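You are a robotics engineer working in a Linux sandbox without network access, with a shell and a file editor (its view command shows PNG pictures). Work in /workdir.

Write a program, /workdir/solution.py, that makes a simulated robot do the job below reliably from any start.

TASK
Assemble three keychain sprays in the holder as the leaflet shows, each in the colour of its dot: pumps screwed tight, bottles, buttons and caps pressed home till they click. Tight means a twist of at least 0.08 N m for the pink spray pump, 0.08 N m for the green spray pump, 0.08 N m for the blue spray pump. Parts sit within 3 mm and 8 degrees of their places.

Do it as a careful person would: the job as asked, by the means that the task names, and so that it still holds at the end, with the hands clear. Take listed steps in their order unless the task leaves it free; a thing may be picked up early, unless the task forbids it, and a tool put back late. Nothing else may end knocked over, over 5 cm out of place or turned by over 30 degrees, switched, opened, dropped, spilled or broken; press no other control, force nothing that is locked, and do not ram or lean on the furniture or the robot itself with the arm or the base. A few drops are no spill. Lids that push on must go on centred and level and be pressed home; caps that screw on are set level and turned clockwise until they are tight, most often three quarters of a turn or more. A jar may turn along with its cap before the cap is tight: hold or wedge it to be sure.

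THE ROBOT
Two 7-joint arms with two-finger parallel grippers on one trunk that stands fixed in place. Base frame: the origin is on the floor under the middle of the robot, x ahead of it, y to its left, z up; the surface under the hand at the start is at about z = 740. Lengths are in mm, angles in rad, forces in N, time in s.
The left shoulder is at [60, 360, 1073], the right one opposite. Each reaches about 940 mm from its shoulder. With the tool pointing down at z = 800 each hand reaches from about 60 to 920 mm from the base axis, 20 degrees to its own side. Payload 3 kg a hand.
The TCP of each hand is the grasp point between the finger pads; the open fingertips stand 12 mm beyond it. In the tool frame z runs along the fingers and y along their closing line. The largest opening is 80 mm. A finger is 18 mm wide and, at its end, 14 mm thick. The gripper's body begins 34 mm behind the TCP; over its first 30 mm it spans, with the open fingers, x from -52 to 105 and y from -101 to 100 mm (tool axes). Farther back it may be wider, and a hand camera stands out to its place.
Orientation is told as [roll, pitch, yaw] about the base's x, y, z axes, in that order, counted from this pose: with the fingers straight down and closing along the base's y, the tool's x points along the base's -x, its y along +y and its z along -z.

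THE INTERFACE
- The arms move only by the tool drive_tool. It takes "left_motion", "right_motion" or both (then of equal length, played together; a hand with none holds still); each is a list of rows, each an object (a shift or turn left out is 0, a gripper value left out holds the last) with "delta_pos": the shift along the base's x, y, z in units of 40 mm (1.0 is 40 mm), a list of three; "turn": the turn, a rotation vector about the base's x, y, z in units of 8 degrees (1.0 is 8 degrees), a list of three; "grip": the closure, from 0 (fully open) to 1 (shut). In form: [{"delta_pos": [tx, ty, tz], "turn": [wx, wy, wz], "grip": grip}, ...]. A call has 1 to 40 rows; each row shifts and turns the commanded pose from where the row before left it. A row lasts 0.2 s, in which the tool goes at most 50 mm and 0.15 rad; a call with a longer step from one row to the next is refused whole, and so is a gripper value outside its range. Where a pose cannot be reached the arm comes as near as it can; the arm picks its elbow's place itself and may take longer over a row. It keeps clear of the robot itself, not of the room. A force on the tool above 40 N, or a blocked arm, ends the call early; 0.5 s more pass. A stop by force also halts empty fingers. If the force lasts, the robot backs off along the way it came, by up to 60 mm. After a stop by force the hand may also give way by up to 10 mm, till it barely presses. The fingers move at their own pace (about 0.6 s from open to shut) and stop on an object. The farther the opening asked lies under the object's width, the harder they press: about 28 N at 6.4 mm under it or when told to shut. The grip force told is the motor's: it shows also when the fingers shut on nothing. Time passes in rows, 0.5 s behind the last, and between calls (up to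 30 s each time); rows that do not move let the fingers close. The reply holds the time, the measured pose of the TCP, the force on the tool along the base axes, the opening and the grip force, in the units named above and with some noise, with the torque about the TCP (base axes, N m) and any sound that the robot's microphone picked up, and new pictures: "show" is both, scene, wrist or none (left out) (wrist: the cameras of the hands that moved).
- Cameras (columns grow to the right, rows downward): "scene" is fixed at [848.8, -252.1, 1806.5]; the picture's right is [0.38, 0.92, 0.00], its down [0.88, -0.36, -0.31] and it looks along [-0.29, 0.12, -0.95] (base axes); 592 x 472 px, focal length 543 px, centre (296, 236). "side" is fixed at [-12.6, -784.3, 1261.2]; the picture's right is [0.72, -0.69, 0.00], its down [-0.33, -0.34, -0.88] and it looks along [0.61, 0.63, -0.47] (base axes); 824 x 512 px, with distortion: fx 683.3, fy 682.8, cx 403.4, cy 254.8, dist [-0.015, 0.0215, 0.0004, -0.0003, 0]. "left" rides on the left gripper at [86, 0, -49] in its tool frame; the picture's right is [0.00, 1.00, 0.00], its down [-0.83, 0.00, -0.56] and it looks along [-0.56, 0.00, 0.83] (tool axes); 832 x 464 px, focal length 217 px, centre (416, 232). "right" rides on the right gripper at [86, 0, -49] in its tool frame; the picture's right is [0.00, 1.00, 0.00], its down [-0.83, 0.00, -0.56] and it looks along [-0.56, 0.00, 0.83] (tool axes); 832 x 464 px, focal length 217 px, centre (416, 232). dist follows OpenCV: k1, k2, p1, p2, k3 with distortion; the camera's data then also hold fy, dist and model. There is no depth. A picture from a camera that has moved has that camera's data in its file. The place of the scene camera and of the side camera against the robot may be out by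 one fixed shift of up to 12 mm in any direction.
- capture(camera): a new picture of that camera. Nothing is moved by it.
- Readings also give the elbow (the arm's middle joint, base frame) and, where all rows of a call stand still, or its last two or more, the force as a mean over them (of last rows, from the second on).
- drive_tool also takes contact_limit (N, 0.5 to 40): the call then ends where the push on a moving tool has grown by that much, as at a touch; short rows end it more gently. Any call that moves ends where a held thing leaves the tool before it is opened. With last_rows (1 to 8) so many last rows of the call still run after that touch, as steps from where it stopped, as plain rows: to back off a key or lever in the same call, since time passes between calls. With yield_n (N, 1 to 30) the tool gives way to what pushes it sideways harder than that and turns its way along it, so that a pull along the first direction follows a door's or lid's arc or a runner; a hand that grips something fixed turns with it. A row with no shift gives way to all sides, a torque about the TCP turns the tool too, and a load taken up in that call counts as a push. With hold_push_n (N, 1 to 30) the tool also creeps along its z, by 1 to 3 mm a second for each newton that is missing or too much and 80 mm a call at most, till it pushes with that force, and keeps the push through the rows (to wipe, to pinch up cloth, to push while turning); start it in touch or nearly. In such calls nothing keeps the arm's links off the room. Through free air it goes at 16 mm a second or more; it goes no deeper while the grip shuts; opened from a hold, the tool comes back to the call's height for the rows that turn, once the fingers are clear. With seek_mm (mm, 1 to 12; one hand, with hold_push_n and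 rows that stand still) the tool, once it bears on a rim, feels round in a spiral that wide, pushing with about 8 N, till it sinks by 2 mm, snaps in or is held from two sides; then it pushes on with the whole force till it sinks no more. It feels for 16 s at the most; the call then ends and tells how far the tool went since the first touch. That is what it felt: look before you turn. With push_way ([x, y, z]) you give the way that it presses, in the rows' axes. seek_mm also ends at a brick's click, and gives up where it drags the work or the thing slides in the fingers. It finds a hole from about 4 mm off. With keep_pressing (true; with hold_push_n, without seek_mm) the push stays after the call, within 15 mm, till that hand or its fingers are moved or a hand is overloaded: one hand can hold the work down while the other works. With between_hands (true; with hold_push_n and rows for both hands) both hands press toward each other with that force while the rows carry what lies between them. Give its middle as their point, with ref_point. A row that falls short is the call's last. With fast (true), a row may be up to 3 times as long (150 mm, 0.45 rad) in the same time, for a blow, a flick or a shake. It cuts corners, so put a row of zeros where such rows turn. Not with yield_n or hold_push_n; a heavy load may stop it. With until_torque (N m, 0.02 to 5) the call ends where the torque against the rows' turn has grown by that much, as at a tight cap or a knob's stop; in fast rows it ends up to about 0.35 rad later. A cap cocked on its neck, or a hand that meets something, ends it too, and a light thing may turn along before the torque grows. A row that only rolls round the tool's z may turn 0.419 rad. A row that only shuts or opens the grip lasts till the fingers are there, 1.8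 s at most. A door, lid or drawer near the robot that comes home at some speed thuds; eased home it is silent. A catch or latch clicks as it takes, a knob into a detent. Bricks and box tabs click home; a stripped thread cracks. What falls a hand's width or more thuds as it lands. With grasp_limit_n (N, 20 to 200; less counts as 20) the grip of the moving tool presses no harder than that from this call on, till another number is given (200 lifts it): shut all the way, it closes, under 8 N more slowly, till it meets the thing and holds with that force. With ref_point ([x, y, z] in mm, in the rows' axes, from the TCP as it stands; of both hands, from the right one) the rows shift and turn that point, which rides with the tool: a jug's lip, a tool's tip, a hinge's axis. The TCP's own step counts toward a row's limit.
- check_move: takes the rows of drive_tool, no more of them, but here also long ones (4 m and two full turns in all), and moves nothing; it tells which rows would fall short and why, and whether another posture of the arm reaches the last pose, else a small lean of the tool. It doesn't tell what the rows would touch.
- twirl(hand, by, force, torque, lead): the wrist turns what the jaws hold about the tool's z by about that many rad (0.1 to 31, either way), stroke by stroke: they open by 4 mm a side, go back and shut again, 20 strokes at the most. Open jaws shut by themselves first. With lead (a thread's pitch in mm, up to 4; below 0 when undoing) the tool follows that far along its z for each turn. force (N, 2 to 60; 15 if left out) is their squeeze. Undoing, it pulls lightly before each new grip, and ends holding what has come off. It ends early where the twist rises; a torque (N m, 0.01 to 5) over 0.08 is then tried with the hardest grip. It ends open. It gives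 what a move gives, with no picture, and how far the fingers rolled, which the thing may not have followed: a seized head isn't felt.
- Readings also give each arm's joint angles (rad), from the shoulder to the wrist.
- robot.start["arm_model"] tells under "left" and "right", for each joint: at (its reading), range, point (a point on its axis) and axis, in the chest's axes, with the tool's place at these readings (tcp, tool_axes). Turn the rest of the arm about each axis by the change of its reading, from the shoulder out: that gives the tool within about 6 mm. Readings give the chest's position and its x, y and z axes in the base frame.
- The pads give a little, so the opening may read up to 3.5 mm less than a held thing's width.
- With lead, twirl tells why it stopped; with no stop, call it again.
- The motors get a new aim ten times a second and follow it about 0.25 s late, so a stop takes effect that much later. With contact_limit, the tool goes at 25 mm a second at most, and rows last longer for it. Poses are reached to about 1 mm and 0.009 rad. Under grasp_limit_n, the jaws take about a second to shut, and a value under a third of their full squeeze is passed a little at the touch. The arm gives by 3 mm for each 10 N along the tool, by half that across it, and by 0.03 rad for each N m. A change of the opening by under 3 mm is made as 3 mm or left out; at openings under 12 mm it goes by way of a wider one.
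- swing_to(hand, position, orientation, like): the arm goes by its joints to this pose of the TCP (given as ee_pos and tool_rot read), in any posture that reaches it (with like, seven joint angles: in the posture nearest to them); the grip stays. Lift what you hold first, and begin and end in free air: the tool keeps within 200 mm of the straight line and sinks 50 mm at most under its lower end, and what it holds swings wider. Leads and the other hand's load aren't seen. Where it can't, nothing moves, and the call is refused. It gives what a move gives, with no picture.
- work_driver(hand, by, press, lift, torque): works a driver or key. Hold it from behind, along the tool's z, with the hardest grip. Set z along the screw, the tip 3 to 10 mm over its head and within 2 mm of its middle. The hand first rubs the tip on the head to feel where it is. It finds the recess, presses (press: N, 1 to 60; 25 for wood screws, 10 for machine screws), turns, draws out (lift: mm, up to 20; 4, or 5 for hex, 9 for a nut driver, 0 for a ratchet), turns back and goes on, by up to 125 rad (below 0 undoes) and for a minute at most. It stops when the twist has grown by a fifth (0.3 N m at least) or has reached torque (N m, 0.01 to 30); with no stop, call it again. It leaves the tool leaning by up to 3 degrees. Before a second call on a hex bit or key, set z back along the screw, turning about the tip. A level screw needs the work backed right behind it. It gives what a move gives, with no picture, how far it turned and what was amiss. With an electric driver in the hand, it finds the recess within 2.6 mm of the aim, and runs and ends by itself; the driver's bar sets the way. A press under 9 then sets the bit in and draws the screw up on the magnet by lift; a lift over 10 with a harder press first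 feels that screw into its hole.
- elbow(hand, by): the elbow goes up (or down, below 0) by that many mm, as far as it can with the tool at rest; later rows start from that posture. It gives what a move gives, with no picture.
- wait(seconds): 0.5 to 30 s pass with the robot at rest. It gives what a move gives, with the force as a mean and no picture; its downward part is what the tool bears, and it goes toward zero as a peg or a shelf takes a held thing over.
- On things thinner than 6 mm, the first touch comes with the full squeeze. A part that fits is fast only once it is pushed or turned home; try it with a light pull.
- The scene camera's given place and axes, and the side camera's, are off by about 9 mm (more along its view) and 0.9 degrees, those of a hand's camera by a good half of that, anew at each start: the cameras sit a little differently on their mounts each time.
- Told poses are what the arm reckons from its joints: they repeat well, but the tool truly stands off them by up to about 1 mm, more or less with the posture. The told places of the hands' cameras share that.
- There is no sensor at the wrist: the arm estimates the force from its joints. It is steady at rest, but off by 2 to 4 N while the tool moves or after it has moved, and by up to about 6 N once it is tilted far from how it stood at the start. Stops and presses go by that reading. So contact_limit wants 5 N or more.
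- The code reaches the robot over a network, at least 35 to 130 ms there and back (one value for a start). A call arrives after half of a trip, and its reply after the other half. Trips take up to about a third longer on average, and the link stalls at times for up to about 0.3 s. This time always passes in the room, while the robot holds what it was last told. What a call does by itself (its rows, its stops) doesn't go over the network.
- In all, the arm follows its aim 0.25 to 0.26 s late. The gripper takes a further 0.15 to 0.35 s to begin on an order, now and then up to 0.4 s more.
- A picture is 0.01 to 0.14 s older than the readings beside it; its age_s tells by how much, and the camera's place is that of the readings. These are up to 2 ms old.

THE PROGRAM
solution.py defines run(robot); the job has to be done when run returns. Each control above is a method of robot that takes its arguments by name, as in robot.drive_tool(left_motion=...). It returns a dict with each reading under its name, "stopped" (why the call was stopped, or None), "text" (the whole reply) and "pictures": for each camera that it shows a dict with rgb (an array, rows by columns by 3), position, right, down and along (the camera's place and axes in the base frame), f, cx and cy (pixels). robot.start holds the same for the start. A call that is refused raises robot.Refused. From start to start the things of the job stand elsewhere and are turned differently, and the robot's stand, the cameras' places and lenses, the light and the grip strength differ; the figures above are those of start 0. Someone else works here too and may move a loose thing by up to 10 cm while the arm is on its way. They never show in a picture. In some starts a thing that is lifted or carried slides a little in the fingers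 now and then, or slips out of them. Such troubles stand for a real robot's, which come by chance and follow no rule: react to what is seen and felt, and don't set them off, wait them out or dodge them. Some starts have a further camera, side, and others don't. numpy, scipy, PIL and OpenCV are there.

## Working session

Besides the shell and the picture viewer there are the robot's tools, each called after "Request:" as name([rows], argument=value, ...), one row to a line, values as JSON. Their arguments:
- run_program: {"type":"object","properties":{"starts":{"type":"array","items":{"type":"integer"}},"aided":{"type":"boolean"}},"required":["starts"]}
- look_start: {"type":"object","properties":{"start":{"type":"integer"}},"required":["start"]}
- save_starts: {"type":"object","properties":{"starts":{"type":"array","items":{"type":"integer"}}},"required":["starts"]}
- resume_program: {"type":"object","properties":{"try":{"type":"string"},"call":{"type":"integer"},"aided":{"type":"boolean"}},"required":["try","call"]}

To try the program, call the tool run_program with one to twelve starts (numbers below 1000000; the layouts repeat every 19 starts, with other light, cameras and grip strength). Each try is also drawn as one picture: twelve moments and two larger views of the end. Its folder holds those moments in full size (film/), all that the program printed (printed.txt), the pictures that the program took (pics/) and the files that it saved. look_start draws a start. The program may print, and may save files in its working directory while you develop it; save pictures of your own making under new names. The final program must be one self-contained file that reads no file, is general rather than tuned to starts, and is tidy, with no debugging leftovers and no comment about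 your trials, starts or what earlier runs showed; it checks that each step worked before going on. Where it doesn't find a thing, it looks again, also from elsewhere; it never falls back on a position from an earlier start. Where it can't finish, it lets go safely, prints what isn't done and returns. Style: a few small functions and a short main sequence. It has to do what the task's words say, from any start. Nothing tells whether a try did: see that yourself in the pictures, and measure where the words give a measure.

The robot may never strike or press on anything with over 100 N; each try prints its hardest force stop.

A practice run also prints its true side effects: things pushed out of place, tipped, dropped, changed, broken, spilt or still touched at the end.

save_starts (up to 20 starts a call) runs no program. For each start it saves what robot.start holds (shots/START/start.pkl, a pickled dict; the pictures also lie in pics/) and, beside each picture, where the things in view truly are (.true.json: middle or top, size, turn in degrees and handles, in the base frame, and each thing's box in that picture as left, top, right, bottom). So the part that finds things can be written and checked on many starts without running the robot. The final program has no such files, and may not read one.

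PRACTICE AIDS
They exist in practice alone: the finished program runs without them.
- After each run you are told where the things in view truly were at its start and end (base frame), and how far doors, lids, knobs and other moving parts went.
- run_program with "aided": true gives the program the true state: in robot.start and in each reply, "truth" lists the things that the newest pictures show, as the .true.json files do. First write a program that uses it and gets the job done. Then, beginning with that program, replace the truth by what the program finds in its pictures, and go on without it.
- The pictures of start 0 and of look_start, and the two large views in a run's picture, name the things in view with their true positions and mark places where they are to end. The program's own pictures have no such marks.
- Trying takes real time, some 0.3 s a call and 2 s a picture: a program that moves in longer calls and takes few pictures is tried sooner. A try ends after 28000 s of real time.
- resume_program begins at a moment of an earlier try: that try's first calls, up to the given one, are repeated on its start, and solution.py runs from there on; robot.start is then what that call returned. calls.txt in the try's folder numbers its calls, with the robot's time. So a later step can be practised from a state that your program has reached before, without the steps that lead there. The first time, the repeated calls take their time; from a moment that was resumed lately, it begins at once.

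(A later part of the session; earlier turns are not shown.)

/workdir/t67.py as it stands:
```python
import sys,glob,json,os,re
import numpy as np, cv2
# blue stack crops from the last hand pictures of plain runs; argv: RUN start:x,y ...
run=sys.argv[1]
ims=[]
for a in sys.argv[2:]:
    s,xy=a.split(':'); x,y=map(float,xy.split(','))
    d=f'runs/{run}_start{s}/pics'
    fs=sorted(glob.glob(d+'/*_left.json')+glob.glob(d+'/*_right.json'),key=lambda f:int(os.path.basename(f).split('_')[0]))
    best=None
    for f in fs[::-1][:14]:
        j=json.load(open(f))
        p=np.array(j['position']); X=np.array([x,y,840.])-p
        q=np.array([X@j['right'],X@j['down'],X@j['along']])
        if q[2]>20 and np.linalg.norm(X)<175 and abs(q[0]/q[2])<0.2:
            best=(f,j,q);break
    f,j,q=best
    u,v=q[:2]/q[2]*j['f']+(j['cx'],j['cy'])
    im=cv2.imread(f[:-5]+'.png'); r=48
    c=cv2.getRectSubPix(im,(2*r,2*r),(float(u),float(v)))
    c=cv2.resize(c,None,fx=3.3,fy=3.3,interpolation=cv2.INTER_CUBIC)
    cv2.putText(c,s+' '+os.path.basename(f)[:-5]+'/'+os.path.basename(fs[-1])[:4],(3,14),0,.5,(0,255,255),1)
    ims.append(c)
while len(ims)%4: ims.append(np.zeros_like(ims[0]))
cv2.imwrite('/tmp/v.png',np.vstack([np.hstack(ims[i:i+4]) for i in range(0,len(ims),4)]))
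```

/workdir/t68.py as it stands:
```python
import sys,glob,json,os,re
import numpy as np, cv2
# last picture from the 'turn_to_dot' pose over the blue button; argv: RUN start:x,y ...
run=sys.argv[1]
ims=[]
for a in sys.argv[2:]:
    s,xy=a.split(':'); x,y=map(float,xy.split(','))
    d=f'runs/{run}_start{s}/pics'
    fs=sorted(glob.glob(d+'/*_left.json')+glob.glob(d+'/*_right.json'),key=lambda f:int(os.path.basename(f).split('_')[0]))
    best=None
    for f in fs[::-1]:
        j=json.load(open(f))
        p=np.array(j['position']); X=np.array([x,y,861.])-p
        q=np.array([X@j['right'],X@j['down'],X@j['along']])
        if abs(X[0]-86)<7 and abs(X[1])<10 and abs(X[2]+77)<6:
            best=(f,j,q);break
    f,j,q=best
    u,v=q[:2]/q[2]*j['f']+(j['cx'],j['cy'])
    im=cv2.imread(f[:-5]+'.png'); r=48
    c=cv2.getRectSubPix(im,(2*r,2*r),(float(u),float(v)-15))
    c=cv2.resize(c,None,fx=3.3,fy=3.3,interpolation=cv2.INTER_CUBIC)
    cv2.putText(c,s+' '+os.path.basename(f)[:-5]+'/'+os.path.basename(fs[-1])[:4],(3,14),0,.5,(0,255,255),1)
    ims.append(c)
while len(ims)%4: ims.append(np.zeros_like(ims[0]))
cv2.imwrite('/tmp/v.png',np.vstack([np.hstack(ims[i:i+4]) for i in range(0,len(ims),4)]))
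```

```bash
cd /workdir; ls src; wc -l src/*.py; cat src/f_grasp.py; diff -r src src_037
```

```text
a_geom.py
b_model.py
c_view.py
d_arm.py
d_parts.py
e_bench.py
f_grasp.py
g_look.py
h_work.py
  129 src/a_geom.py
   87 src/b_model.py
  152 src/c_view.py
  238 src/d_arm.py
  233 src/d_parts.py
  155 src/e_bench.py
  183 src/f_grasp.py
  220 src/g_look.py
  416 src/h_work.py
 1813 total


# ------------------------------------------------------------------ choosing a grasp

# The use is to 'fit' the part, to 'pass' it to the other hand, or only to 'move' it to where it can be taken better.
# reach is the open tool's pose in the part's frame, and hold the same once the fingers have shut.
Grasp = namedtuple('Grasp', 'cost use reach hold opening')
APPROACH = 45
WRIST, ARM_LENGTH = (0, 0, -207), 795       # in the tool's frame, and how far from the shoulder it can get


def from_top(tips, roll):
    return spin(z=roll) @ shift(z=tips + 12) @ DOWN


def rolls(kind):
    return range(0, 360, 90 if kind.square else 10)


@cache
def square_grasps(kind):
    """The grasps that hold a part squarely: from its top to fit it, and from its side or foot to pass it on."""
    found = [(0.4 * higher + kind.faces_dot * min(abs(roll - 180) / 25, 2.5), 'fit',
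              from_top(kind.tips + higher, roll), kind.width)
             for roll in rolls(kind) for higher in (0, 2 if kind is COLLAR else 4)]
    for roll, lean, (depth, cost) in product(rolls(kind), range(75, 181, 15), ((9, 0), (7, 0.2), (5, 0.6))):
        hold = spin(z=roll) @ spin(y=-lean) @ DOWN @ shift(z=depth - 12)
        top = apply(hold, [(-9, 0, 12), (9, 0, 12)])[:, 2].max()
        for lower in {PUMP: (0, 15), COLLAR: ()}.get(kind, [0]):
            found.append((2 + cost + abs(lean - 90) / 60 + lower / 15, 'pass', shift(z=kind.split - lower - top) @ hold,
                          TUBE if kind is PUMP else kind.width))
    return [Grasp(cost + tight, use, hold, hold, max(width + spare, 13))
            for cost, use, hold, width in found for spare, tight in ((14, 0), (8, 1))]


def handles(kind):
    """Where a part can be pinched at all: a cost, a frame whose y is the closing line, and whether it may roll."""
    half = kind.solids[0].half
    spots = [(abs(share), share * half[2]) for share in (-0.6, 0, 0.6)]
    spots += {PUMP: [(0.5, -28), (1, -40), (1.5, -52), (2, -64)], BOTTLE: [(1, 44)]}.get(kind, [])
    found = [(cost, shift(z=z) @ spin(z=roll), not kind.square)
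             for cost, z in spots for roll in rolls(kind)[::1 if kind.square else 3]]
    if kind not in (BOTTLE, COLLAR):
        points = [(7, 0, 3)] if kind is PUMP else [(0, 0, 0), (half[0] - 4, 0, 0)]
        found += [(1 + point[0] / half[0], spin(z=roll) @ shift(*point) @ spin(x=side), False)
                  for point in points for roll in range(0, 360, 30) for side in (90, -90)]
    return map(np.array, zip(*found))


def crowding(bench, part, tools, openings):
    """A cost, for many poses of the hand, of leaning and of coming near things; high if it touches or is too far."""
    tips = ROUGH_FINGERS + np.sign(ROUGH_FINGERS) * (0, 0.5, 0) * np.reshape(openings, (-1, 1, 1))
    hand = np.concatenate([apply(tools, ROUGH_PALM), apply(tools, tips)], 1)
    gap, over = gap_to(hand, bench.things(part), 12), gap_to(hand, bench.floor, 2)
    stretch = norm(apply(tools, [WRIST]) - [arm.joints.points[0] for arm in bench.arms], axis=2).min(1) - ARM_LENGTH
    faults = np.clip([3 - gap, 2 - 2 * gap, 1.3 - over, 40 * (tools[:, 2, 2] + 0.6), stretch / 8], 0, None).sum(0)
    return 5 * (1 + tools[:, 2, 2]) + 5 * np.exp(-np.maximum(gap, 0) / 4) + 3 * faults


def square_options(bench, part):
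    grasps = [grasp for grasp in square_grasps(part.kind) if part.pose[2, :3] @ grasp.reach[:3, 2] < -0.6]
    if not grasps:
        return []
    costs, _, reaches, _, openings = map(np.array, zip(*grasps))
    costs += crowding(bench, part, part.pose @ reaches, openings)
    return [grasp._replace(cost=cost) for cost, grasp in zip(costs, grasps) if cost < 7]


def loose_options(bench, part):
    """Search for grasps of a part in a tight corner; the fingers may meet it askew and draw it in as they shut."""
    base, frames, rolling = handles(part.kind)
    own, random = skin(part.kind.solids, part.kind.width / 7), np.random.default_rng(bench.surveys)
    low, high = np.array([(-20, -1000, -6, 2.5, -40, -33), (20, 1000, 6, 9, 40, 33)])

    def build(i, x):
        roll, lean, aside, depth, skew, offset = x.T
        hold = frames[i] @ spin(z=roll * rolling[i]) @ spin(y=lean) @ DOWN @ shift(aside, 0, depth - 12)
        return hold @ spin(z=skew) @ shift(y=offset), hold

    def rate(i, x):
        reach, hold = build(i, x)
        between = apply(inv(reach), own)
        swept = (np.abs(between[..., 0]) < 11) & (between[..., 2] < 14)
        opening = np.maximum(2 * (np.abs(between[..., 1]) * swept).max(1) + 9, 13)
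        sunk = -gap_to(apply(part.pose @ reach @ inv(hold), own[::7]), bench.floor + bench.things(part), 0)
        cost = (base[i] + (x[:, 2] / 6) ** 2 + ((9 - x[:, 3]) / 5) ** 2 + np.abs(x[:, 4]) / 15 + np.abs(x[:, 5]) / 12
                + 3 * np.clip([sunk - 4, opening - 79], 0, None).sum(0))
        return cost + crowding(bench, part, part.pose @ reach, opening), opening

    i, x = random.integers(len(frames), size=20000), random.uniform(low, high, (20000, 6))
    x[:, 4:] *= random.random((len(x), 2)) < 0.6
    down = np.flatnonzero((part.pose @ build(i, x)[0])[:, 2, 2] < -0.65)[:2000]
    costs = rate(i[down], x[down])[0]
    keep = np.argsort(costs)[:200]
    i, x, costs = i[down][keep], x[down][keep], costs[keep]
    for scale in np.geomspace(1.5, 0.25, 50):
        step = random.normal(size=x.shape) * (7, 7, 3, 2, 10, 8) * scale * (random.random(x.shape) < 0.5)
        tried = np.clip(x + step, low, high)
        new = rate(i, tried)[0]
        x[new < costs], costs = tried[new < costs], np.minimum(new, costs)
    return [Grasp(cost, 'move', reach, hold, opening)
            for cost, reach, hold, opening in zip(costs, *build(i, x), rate(i, x)[1]) if cost < 14 and opening <= 80]


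@cache
def hand_skin(opening):
    return np.concatenate([skin(fingers(opening), 4), PALM_SKIN])


def room(tools, opening, solids, within=15):
    """The least gap between the solids and the hand in these poses."""
    return gap_to(apply(np.array(tools), hand_skin(round(opening))), solids, within).min()


def can_reach(arm, part, tool, opening, back=APPROACH):
    """Whether the hand can come along its fingers to a pose by the part."""
    way, solids = tool @ shift(z=-np.linspace(0, back, 6)), arm.bench.things(part)
    return (room(way[:1], opening, arm.bench.floor, 1) > 0.7 and room(way, opening, solids, 2) > 1.4 and
            room(way[-1:], opening, solids, 7) > 6.5 and arm.reaches(way[0]) and arm.reaches(way[-1]))


def way_out(arm, part, tool, grasp):
    """The poses by which a part is taken into the open: straight back, or sideways from under something."""
    solids, load = arm.bench.things(part), skin(moved(inv(grasp.hold), part.kind.solids), 4)
    width = min(grasp.opening, part.kind.width)
    backs = [back for back in (14, 35, 85)
             if back == 14 or gap_to(apply(tool @ shift(z=-np.arange(14, back, 3)), load), solids, 2).min() > -1.5]
    for back, far, turn in product(backs, (0, 35, 70), range(0, 360, 45)):
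        start = tool @ shift(z=-back)
        aside = shift(*spin(z=turn)[:3, 0] * far) @ start
        way = np.array([start + (aside - start) * share for share in (0.25, 0.5, 0.75)] +
                       list(shift(z=np.arange(0, 76, 15)) @ aside))
        if (far or not turn) and gap_to(apply(way, load), solids, 2).min() > 1.5 and room(way, width, solids, 2) > 1.5:
            if arm.reaches(aside) and arm.reaches(shift(z=50) @ aside):
                return [start] + [aside] * (far > 0) + [shift(z=50) @ aside]


def best_seat(arm, part, hold):
    """The part's pose on its seat, turned as suits the hand best; or None."""
    seats = arm.bench.seat(part) @ spin(z=np.arange(0, 1 if part.kind.faces_dot else 360, 90))
    opening = part.kind.width + 12
    costs = crowding(arm.bench, part, seats @ hold, opening) + [arm.bother(seat @ hold) for seat in seats]
    return next((seat for seat in seats[np.argsort(costs)] if can_reach(arm, part, seat @ hold, opening, 70)), None)


def meeting(giver, part, hold):
    """Where the hands pass a part over the mat, both leaning alike: the giver's pose and the taker's hold; or None."""
    bench, kind = giver.bench, part.kind
    taker, solids = bench.other(giver), bench.floor + bench.things(part)
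    lean = spin(x=taker.side * min(angle(hold[:3, 2], (0, 0, -1)) / 2, 86)) @ spin(z=taker.side * 90) @ DOWN
    roll = min(rolls(kind), key=lambda roll: (lean @ inv(hold) @ from_top(0, roll))[0, 0])
    giving = moved(hold, PALM + fingers(TUBE if kind is PUMP else kind.width))
    takes = from_top(np.arange(max(kind.tips, kind.split + 1.5), kind.solids[0].half[2] - 3, 0.5)[:24], roll)
    take = next((take for take in takes if room([take], kind.width + 10, giving, 2) > 1.3), None)
    if take is None:
        return None
    for z, x, y in product((100, 130, 160, 200), (-80, -120, -30), (0, -80, 80)):
        give = shift(bench.origin[0, 3] + x, y, HOLDER_TOP + z) @ lean
        where = give @ inv(hold)
        poses = where @ take, give, where @ take @ shift(z=-APPROACH), give @ shift(z=-APPROACH)
        if room(poses, kind.width + 10, solids) > 12 and gap_to(skin(moved(where, kind.solids), 6), solids) > 15:
            if taker.reaches(poses[0]) and giver.reaches(give) and taker.reaches(poses[2]):
                return give, take


def workable(arm, part, grasp):
    """Whether the arm can take the part so, bring it out, and do with it what the grasp is for."""
    tool = part.pose @ grasp.reach
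    if (room([grasp.reach], grasp.opening, part.kind.solids, 1) < 0.5 or not can_reach(arm, part, tool, grasp.opening)
            or not way_out(arm, part, tool, grasp)):
        return False
    if grasp.use == 'pass':
        place = meeting(arm, part, grasp.hold)
        return place is not None and best_seat(arm.bench.other(arm), part, place[1]) is not None
    return grasp.use == 'move' or best_seat(arm, part, grasp.hold) is not None


def plans(bench, part, grasps):
    """The arms and grasps, out of some, that would do for the part as it lies; best first."""
    options = [(grasp.cost + handicap + arm.bother(part.pose @ grasp.reach), arm, grasp)
               for arm, handicap in zip(bench.nearest_arms(part), (0, 1.5)) for grasp in grasps
               if norm(part.pose[:3, 3] - arm.joints.points[0]) < 940]
    return ((arm, grasp) for _, arm, grasp in sorted(options, key=first)[:120] if workable(arm, part, grasp))
diff -r src/d_arm.py src_037/d_arm.py
136c136
<             self.drive([{'grip': 1 - min(opening, 80) / 80}], grasp_limit_n=squeeze)
---
>             self.drive([{'grip': 1 - opening / 80}], grasp_limit_n=squeeze)
150c150
<         self.grip(self.width + spare)
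---
>         self.grip(min(self.width + spare, 80))
diff -r src/f_grasp.py src_037/f_grasp.py
126,128c126
<     backs = [back for back in (14, 35, 85)
<              if back == 14 or gap_to(apply(tool @ shift(z=-np.arange(14, back, 3)), load), solids, 2).min() > -1.5]
<     for back, far, turn in product(backs, (0, 35, 70), range(0, 360, 45)):
---
>     for back, far, turn in product((14, 35, 85), (0, 35, 70), range(0, 360, 45)):
diff -r src/g_look.py src_037/g_look.py
70c70
< def aligned(bench, part, T, view, far=1, reaches=(3, 3)):
---
> def aligned(bench, part, T, view):
74c74
<     share = fit(part, [view], others, slack=(far, far, 0.1, 0.1, 0.1, 0.1), axes=view.camera[:3, :3], reaches=reaches)
---
>     share = fit(part, [view], others, slack=(1, 1, 0.1, 0.1, 0.1, 0.1), axes=view.camera[:3, :3], reaches=(3, 3))
99c99
<     _, T = aligned(bench, part, part.pose, view, 4, (9, 7, 5, 3, 3, 3))
---
>     _, T = aligned(bench, part, part.pose, view)
```

```bash
cd /workdir; cat t96.py; ls -d */ | head -50; ls tries 2>/dev/null | tail -5
```

```text
from plain import *
P=Plain('038_start244'); b=P.b; P.fitted((BUMPER,BOTTLE,COLLAR,PUMP,BUTTON))
for name,n in (('green button',986),('pink button',936),('blue button',1016)):
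    p=b.P[name]; a,v=P.look(n,24); out=[]
    for d in ((0,0,0),(0,1,0),(0,-1,0),(0,2,0),(0,-1.5,0),(0,4,0),(2,0,0),(-2,0,0),(0,0,1),(0,0,-1)):
        p.pose=shift(*d)@b.seat(p); out.append(nozzle(b,p,v)[0])
    p.pose=b.seat(p); print(name,np.round(out))
P=Plain('038_start245'); b=P.b; P.fitted((BUMPER,BOTTLE,COLLAR))
V=[P.look(n)[1] for n in (713,716,726,729)]; track_holder(b,V)
for c in ('pink','green'): p=b.P[c+' pump']; p.pose,p.fitted=b.seat(p),True
V=[P.look(n)[1] for n in (736,739)]; p=b.P['blue pump']
search(b,V+[P.look(742)[1]]+[]); 
for k,xyz in {'blue cap':None}.items(): print(k,b.P[k].pose if b.P[k].pose is None else b.P[k].pose[:3,3])
if p.pose is None: p.pose=pose((812,-305,760),(0,0,-20))@spin(y=90)
print(locate(b,p,V),p.pose[:3,3],p.pose[:3,2],b.origin[:3,3])
for a in b.arms:
    q=a.posture(a.rest)[0]; b.readings.update({a.name+'_ee_pos':a.rest[:3,3],a.name+'_tool_rot':[0,0,0],a.name+'_joint angles':q})
for opt in (square_options,loose_options):
    t=time.time(); G=opt(b,p); pl=list(islice(plans(b,p,G),4)); print(opt.__name__,len(G),len(pl),round(time.time()-t,1))
    for a,g in pl:
        T=p.pose@g.reach; w=way_out(a,p,T,g); print('  ',a.name,g.use,round(g.cost,1),T[:3,2],[(x-T)[:3,3].round() for x in w] if w else None)
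__pycache__/
pics/
runs/
shots/
src/
src_013/
src_014/
src_015/
src_018/
src_024/
src_025/
src_027/
src_029/
src_031/
src_036/
src_037/
start0/
v/
```

```bash
cd /workdir; cat src/*.py > solution.py; python lint.py; awk 'length>120' solution.py | wc -l; python -c "import solution; print('ok')"; cp -r src src_039
```

```text
long calibrate 25
long loose_options 33
unused run 1804
1813 lines; 0 over 120
0
ok
```

Request:
run_program(starts=[263,264,271,277])

```text
start 263: the program ran to its end; ended at 1508 s after 860 calls; force stops 0; side effects: none; picture: runs/040_start263/film.png
truly, at the start (base frame, mm): pink bottle bumper middle [428.0, 488.0, 759.0], turned 172.0 degrees; pink key ring collar middle [493.0, 451.0, 762.0], turned -180.0 degrees; green bottle bumper middle [421.0, 270.0, 758.0], turned -129.0 degrees; green key ring collar middle [493.0, 311.0, 762.0], turned -180.0 degrees; blue bottle bumper middle [692.0, 190.0, 759.0], turned -4.0 degrees; blue key ring collar middle [493.0, 381.0, 762.0], turned -180.0 degrees; pink mini bottle middle [669.0, 30.0, 765.0], turned 166.0 degrees; pink spray pump middle [577.0, -120.0, 760.0], turned 52.0 degrees; pink spray button middle [457.0, -183.0, 754.0], turned 120.0 degrees; pink dust cap middle [457.0, 146.0, 760.0], turned -87.0 degrees; green mini bottle middle [480.0, 503.0, 765.0], turned 85.0 degrees; green spray pump middle [618.0, -266.0, 760.0], turned 146.0 degrees; green spray button middle [722.0, -82.0, 747.0], turned -88.0 degrees; green dust cap middle [665.0, -291.0, 760.0], turned -146.0 degrees; blue mini bottle middle [458.0, 200.0, 765.0], turned 142.0 degrees; blue spray pump middle [456.0, -49.0, 760.0], turned 127.0 degrees
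truly, at the end (base frame, mm): pink bottle bumper middle [591.0, 186.0, 769.0], turned -180.0 degrees; pink key ring collar middle [579.0, 187.0, 830.0], turned -179.0 degrees; green bottle bumper middle [591.0, 107.0, 769.0], turned -90.0 degrees; green key ring collar middle [579.0, 107.0, 830.0], turned -179.0 degrees; blue bottle bumper middle [591.0, 27.0, 769.0], turned 0.0 degrees; blue key ring collar middle [580.0, 27.0, 830.0], turned 176.0 degrees; pink mini bottle middle [591.0, 186.0, 802.0], turned 90.0 degrees; pink spray pump middle [591.0, 186.0, 814.0], turned -91.0 degrees; pink spray button middle [591.0, 186.0, 861.0], turned -89.0 degrees; pink dust cap middle [591.0, 186.0, 860.0], turned -88.0 degrees; green mini bottle middle [591.0, 107.0, 802.0], turned -180.0 degrees; green spray pump middle [591.0, 107.0, 814.0], turned -92.0 degrees; green spray button middle [591.0, 107.0, 861.0], turned -89.0 degrees; green dust cap middle [591.0, 107.0, 860.0], turned -85.0 degrees; blue mini bottle middle [591.0, 27.0, 802.0], turned -179.0 degrees; blue spray pump middle [591.0, 27.0, 814.0], turned -90.0 degrees

start 264: the program ran to its end; ended at 1535 s after 892 calls; force stops 0; side effects: none; picture: runs/040_start264/film.png
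truly, at the start (base frame, mm): pink bottle bumper middle [823.0, 265.0, 757.0], turned 174.0 degrees; pink key ring collar middle [593.0, 351.0, 762.0], turned -180.0 degrees; green bottle bumper middle [520.0, 176.0, 758.0], turned 123.0 degrees; green key ring collar middle [593.0, 211.0, 762.0], turned -180.0 degrees; blue bottle bumper middle [515.0, 279.0, 757.0], turned 109.0 degrees; blue key ring collar middle [593.0, 281.0, 762.0], turned -180.0 degrees; pink mini bottle middle [675.0, 191.0, 765.0], turned -32.0 degrees; pink spray pump middle [561.0, -82.0, 760.0], turned 92.0 degrees; pink spray button middle [592.0, -235.0, 754.0], turned -87.0 degrees; pink dust cap middle [638.0, -234.0, 760.0], turned 6.0 degrees; green mini bottle middle [725.0, 338.0, 765.0], turned 73.0 degrees; green spray pump middle [761.0, 121.0, 760.0], turned 160.0 degrees; green spray button middle [776.0, -157.0, 754.0], turned -177.0 degrees; green dust cap middle [749.0, -12.0, 760.0], turned 165.0 degrees; blue mini bottle middle [835.0, 341.0, 761.0], turned 0.0 degrees; blue spray pump middle [740.0, -324.0, 760.0], turned -175.0 degrees
truly, at the end (base frame, mm): pink bottle bumper middle [693.0, 88.0, 769.0], turned -180.0 degrees; pink key ring collar middle [680.0, 88.0, 829.0], turned -180.0 degrees; green bottle bumper middle [695.0, 7.0, 769.0], turned 91.0 degrees; green key ring collar middle [683.0, 7.0, 830.0], turned -177.0 degrees; blue bottle bumper middle [695.0, -73.0, 769.0], turned -179.0 degrees; blue key ring collar middle [682.0, -72.0, 829.0], turned 180.0 degrees; pink mini bottle middle [693.0, 88.0, 802.0], turned 90.0 degrees; pink spray pump middle [693.0, 88.0, 814.0], turned -89.0 degrees; pink spray button middle [693.0, 88.0,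 861.0], turned -90.0 degrees; pink dust cap middle [693.0, 88.0, 860.0], turned 7.0 degrees; green mini bottle middle [695.0, 7.0, 802.0], turned -179.0 degrees; green spray pump middle [695.0, 7.0, 814.0], turned 90.0 degrees; green spray button middle [695.0, 7.0, 861.0], turned -89.0 degrees; green dust cap middle [695.0, 7.0, 860.0], turned 166.0 degrees; blue mini bottle middle [695.0, -73.0, 802.0], turned -179.0 degrees; blue spray pump middle [695.0, -73.0, 814.0], turned -91.0 degrees
Trouble: there is no way to take the blue bottle

start 271: the program ran to its end; ended at 1293 s after 736 calls; force stops 0; side effects: none; picture: runs/040_start271/film.png
truly, at the start (base frame, mm): pink bottle bumper middle [628.0, 72.0, 759.0], turned 20.0 degrees; pink key ring collar middle [443.0, 351.0, 762.0], turned -180.0 degrees; green bottle bumper middle [423.0, 79.0, 759.0], turned 52.0 degrees; green key ring collar middle [443.0, 211.0, 762.0], turned -180.0 degrees; blue bottle bumper middle [614.0, -42.0, 759.0], turned -107.0 degrees; blue key ring collar middle [443.0, 281.0, 762.0], turned -180.0 degrees; pink mini bottle middle [409.0, 144.0, 765.0], turned -65.0 degrees; pink spray pump middle [497.0, -277.0, 758.0], turned 0.0 degrees; pink spray button middle [447.0, -71.0, 754.0], turned -26.0 degrees; pink dust cap middle [449.0, -137.0, 760.0], turned 41.0 degrees; green mini bottle middle [639.0, 159.0, 765.0], turned 11.0 degrees; green spray pump middle [567.0, -173.0, 760.0], turned -88.0 degrees; green spray button middle [448.0, -281.0, 754.0], turned -137.0 degrees; green dust cap middle [498.0, -175.0, 760.0], turned -179.0 degrees; blue mini bottle middle [504.0, 194.0, 765.0], turned -164.0 degrees; blue spray pump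 middle [399.0, -77.0, 760.0], turned -144.0 degrees
truly, at the end (base frame, mm): pink bottle bumper middle [541.0, 87.0, 769.0], turned 90.0 degrees; pink key ring collar middle [528.0, 87.0, 829.0], turned -179.0 degrees; green bottle bumper middle [541.0, 7.0, 769.0], turned 90.0 degrees; green key ring collar middle [529.0, 7.0, 830.0], turned 180.0 degrees; blue bottle bumper middle [541.0, -73.0, 769.0], turned 180.0 degrees; blue key ring collar middle [529.0, -74.0, 830.0], turned -179.0 degrees; pink mini bottle middle [541.0, 87.0, 802.0], turned 91.0 degrees; pink spray pump middle [541.0, 87.0, 814.0], turned -148.0 degrees; pink spray button middle [541.0, 87.0, 861.0], turned -91.0 degrees; pink dust cap middle [541.0, 87.0, 860.0], turned 41.0 degrees; green mini bottle middle [541.0, 7.0, 802.0], turned 180.0 degrees; green spray pump middle [541.0, 7.0, 814.0], turned -92.0 degrees; green spray button middle [541.0, 7.0, 861.0], turned -90.0 degrees; green dust cap middle [541.0, 7.0, 860.0], turned -180.0 degrees; blue mini bottle middle [541.0, -73.0, 802.0], turned -180.0 degrees; blue spray pump middle [541.0, -73.0, 814.0], turned -91.0 degrees

start 277: the program ran to its end; ended at 1427 s after 815 calls; force stops 0; side effects: none; picture: runs/040_start277/film.png
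truly, at the start (base frame, mm): pink bottle bumper middle [771.0, 453.0, 759.0], turned -17.0 degrees; pink key ring collar middle [593.0, 401.0, 762.0], turned -180.0 degrees; green bottle bumper middle [567.0, 137.0, 759.0], turned -7.0 degrees; green key ring collar middle [593.0, 261.0, 762.0], turned -180.0 degrees; blue bottle bumper middle [811.0, 352.0, 759.0], turned -63.0 degrees; blue key ring collar middle [593.0, 331.0, 762.0], turned -180.0 degrees; pink mini bottle middle [526.0, 242.0, 765.0], turned 179.0 degrees; pink spray pump middle [485.0, -307.0, 751.0], turned -161.0 degrees; pink spray button middle [626.0, 33.0, 754.0], turned -36.0 degrees; pink dust cap middle [595.0, 67.0, 760.0], turned 8.0 degrees; green mini bottle middle [745.0, 271.0, 765.0], turned -157.0 degrees; green spray pump middle [714.0, -402.0, 751.0], turned -138.0 degrees; green spray button middle [813.0, -117.0, 754.0], turned -57.0 degrees; green dust cap middle [557.0, -133.0, 760.0], turned -117.0 degrees; blue mini bottle middle [773.0, 91.0, 765.0], turned 144.0 degrees; blue spray pump middle [636.0, -163.0, 760.0], turned 152.0 degrees
truly, at the end (base frame, mm): pink bottle bumper middle [692.0, 136.0, 769.0], turned 0.0 degrees; pink key ring collar middle [679.0, 136.0, 829.0], turned 179.0 degrees; green bottle bumper middle [691.0, 56.0, 769.0], turned 1.0 degrees; green key ring collar middle [680.0, 57.0, 830.0], turned -180.0 degrees; blue bottle bumper middle [691.0, -24.0, 769.0], turned -90.0 degrees; blue key ring collar middle [679.0, -24.0, 830.0], turned 179.0 degrees; pink mini bottle middle [692.0, 136.0, 802.0], turned 89.0 degrees; pink spray pump middle [692.0, 136.0, 814.0], turned 36.0 degrees; pink spray button middle [692.0, 136.0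, 861.0], turned -89.0 degrees; pink dust cap middle [692.0, 136.0, 860.0], turned 6.0 degrees; green mini bottle middle [691.0, 56.0, 802.0], turned -180.0 degrees; green spray pump middle [691.0, 56.0, 814.0], turned 148.0 degrees; green spray button middle [691.0, 56.0, 861.0], turned -90.0 degrees; green dust cap middle [691.0, 56.0, 860.0], turned -117.0 degrees; blue mini bottle middle [691.0, -24.0, 802.0], turned -180.0 degrees; blue spray pump middle [691.0, -24.0, 814.0], turned -92.0 degrees
```

```bash
cd /workdir; export OMP_NUM_THREADS=1 OPENBLAS_NUM_THREADS=1; for s in 263 264 271 277; do echo == $s; cat runs/040_start$s/printed.txt | tail -20; done; for s in 246 247 248 249 250 255; do echo == $s; tail -5 runs/038_start$s/printed.txt; done
(timeout 60 python t67.py 040 263:591,27 264:695,-73 271:541,-73 277:691,-24 && cp /tmp/v.png /tmp/caps40.png; timeout 60 python t68.py 040 263:591,27 264:695,-73 271:541,-73 277:691,-24 && cp /tmp/v.png /tmp/but40.png; timeout 60 python t67.py 038 246:641,-123 247:641,-124 248:591,-123 249:641,-124 250:591,-23 255:641,-123 && cp /tmp/v.png /tmp/caps38.png;  timeout 60 python t68.py 038 246:641,-123 247:641,-124 248:591,-123 249:641,-124 250:591,-23 255:641,-123 && cp /tmp/v.png /tmp/but38.png) 2>&1 | tail -30
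```

```text
== 263
== 264
Trouble: there is no way to take the blue bottle
== 271
== 277
== 246
== 247
Trouble: the blue button slipped out of the hand
== 248
== 249
== 250
== 255
```

View /workdir/runs/040_start264/film.png

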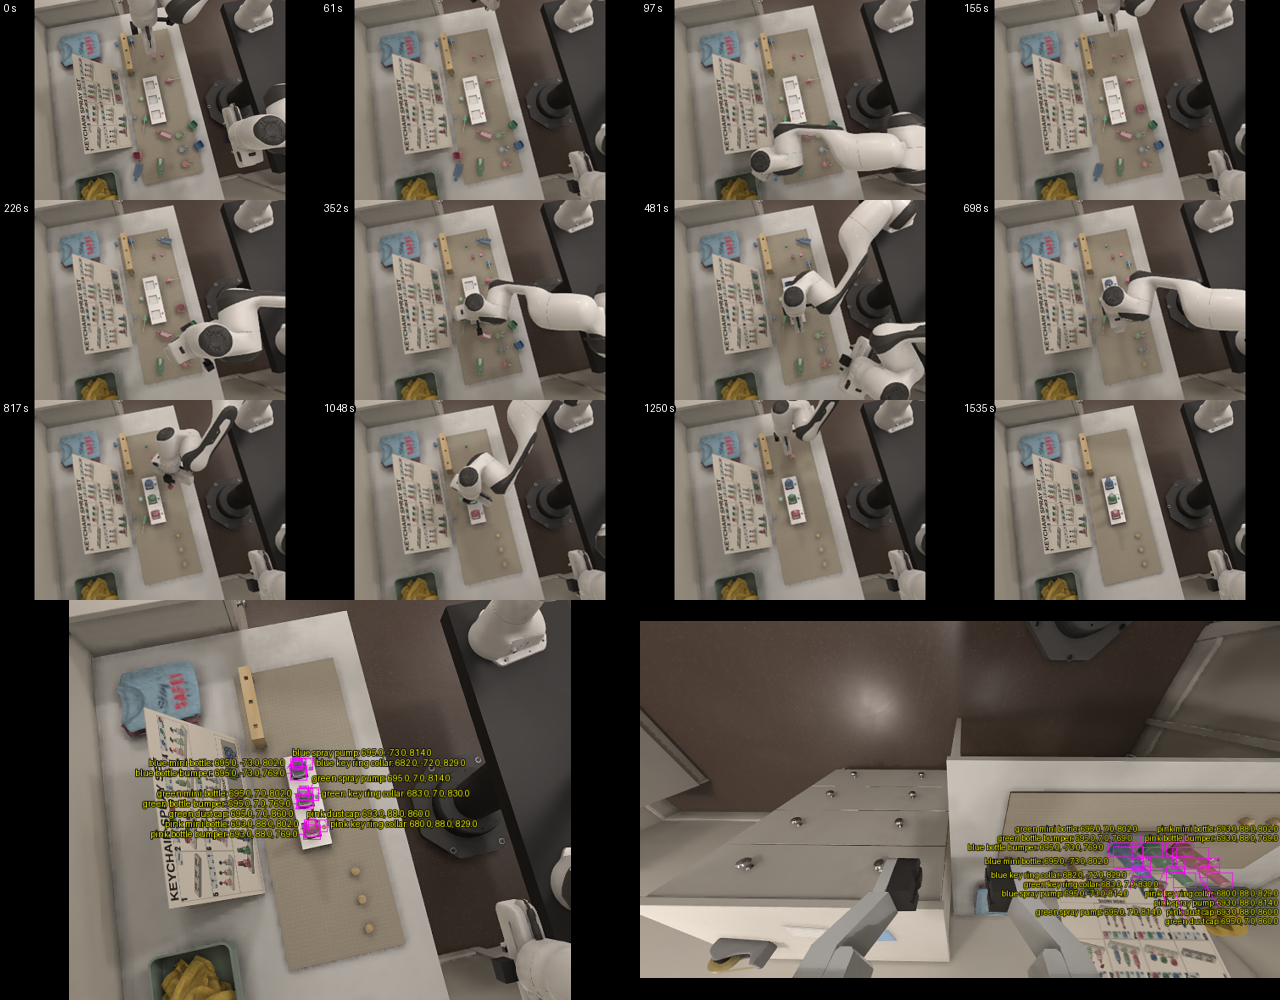

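View /tmp/caps40.png

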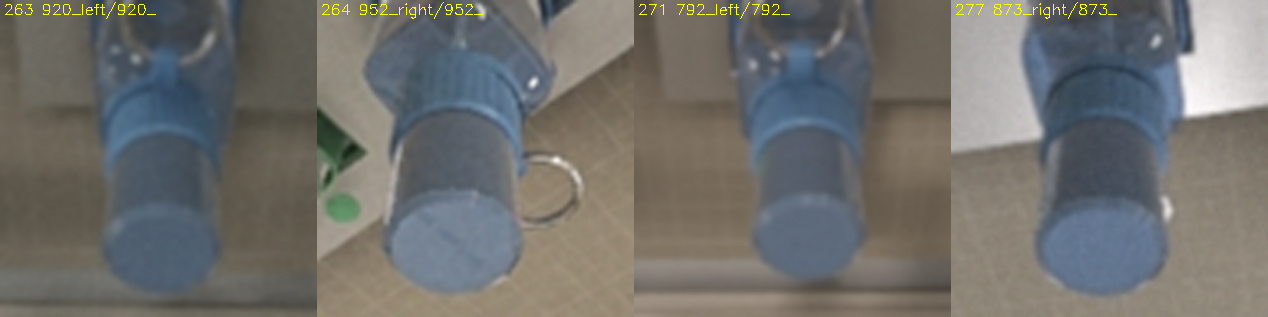

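View /tmp/but40.png

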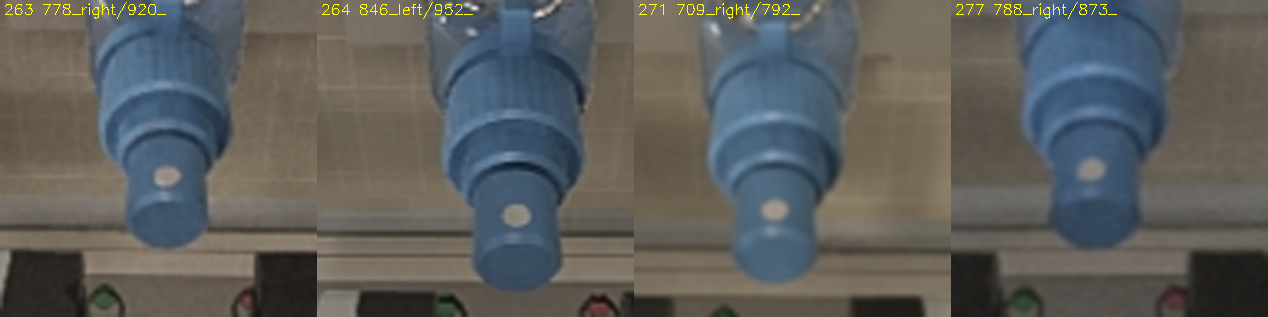

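View /tmp/caps38.png

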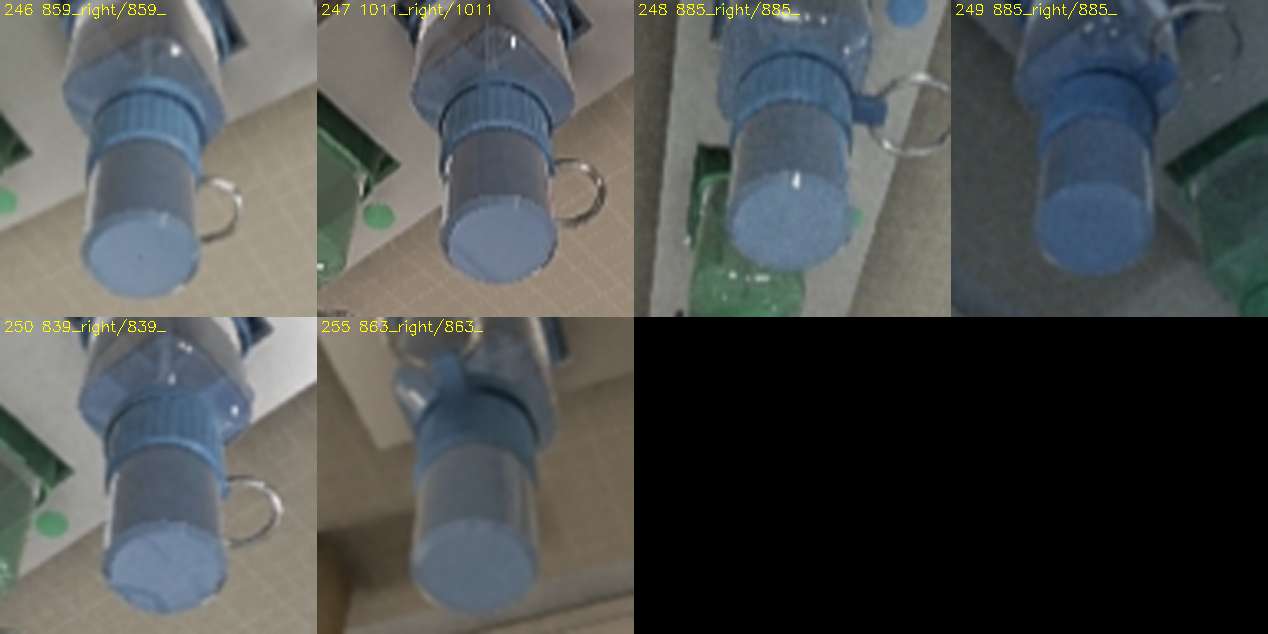

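View /tmp/but38.png

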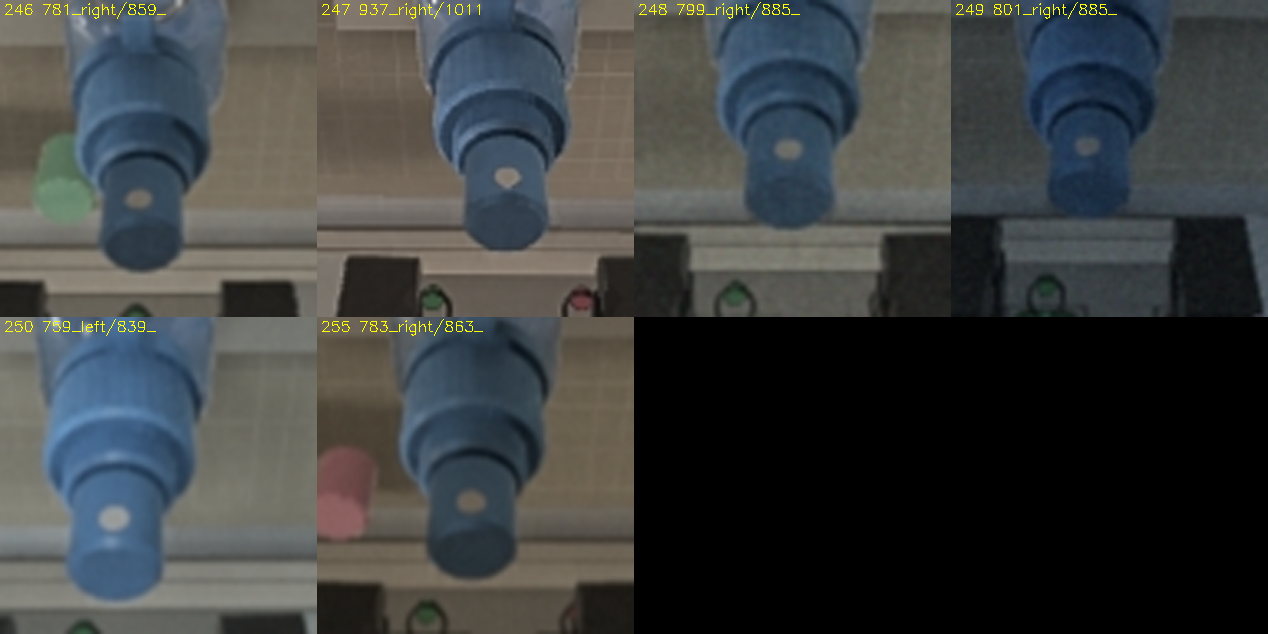

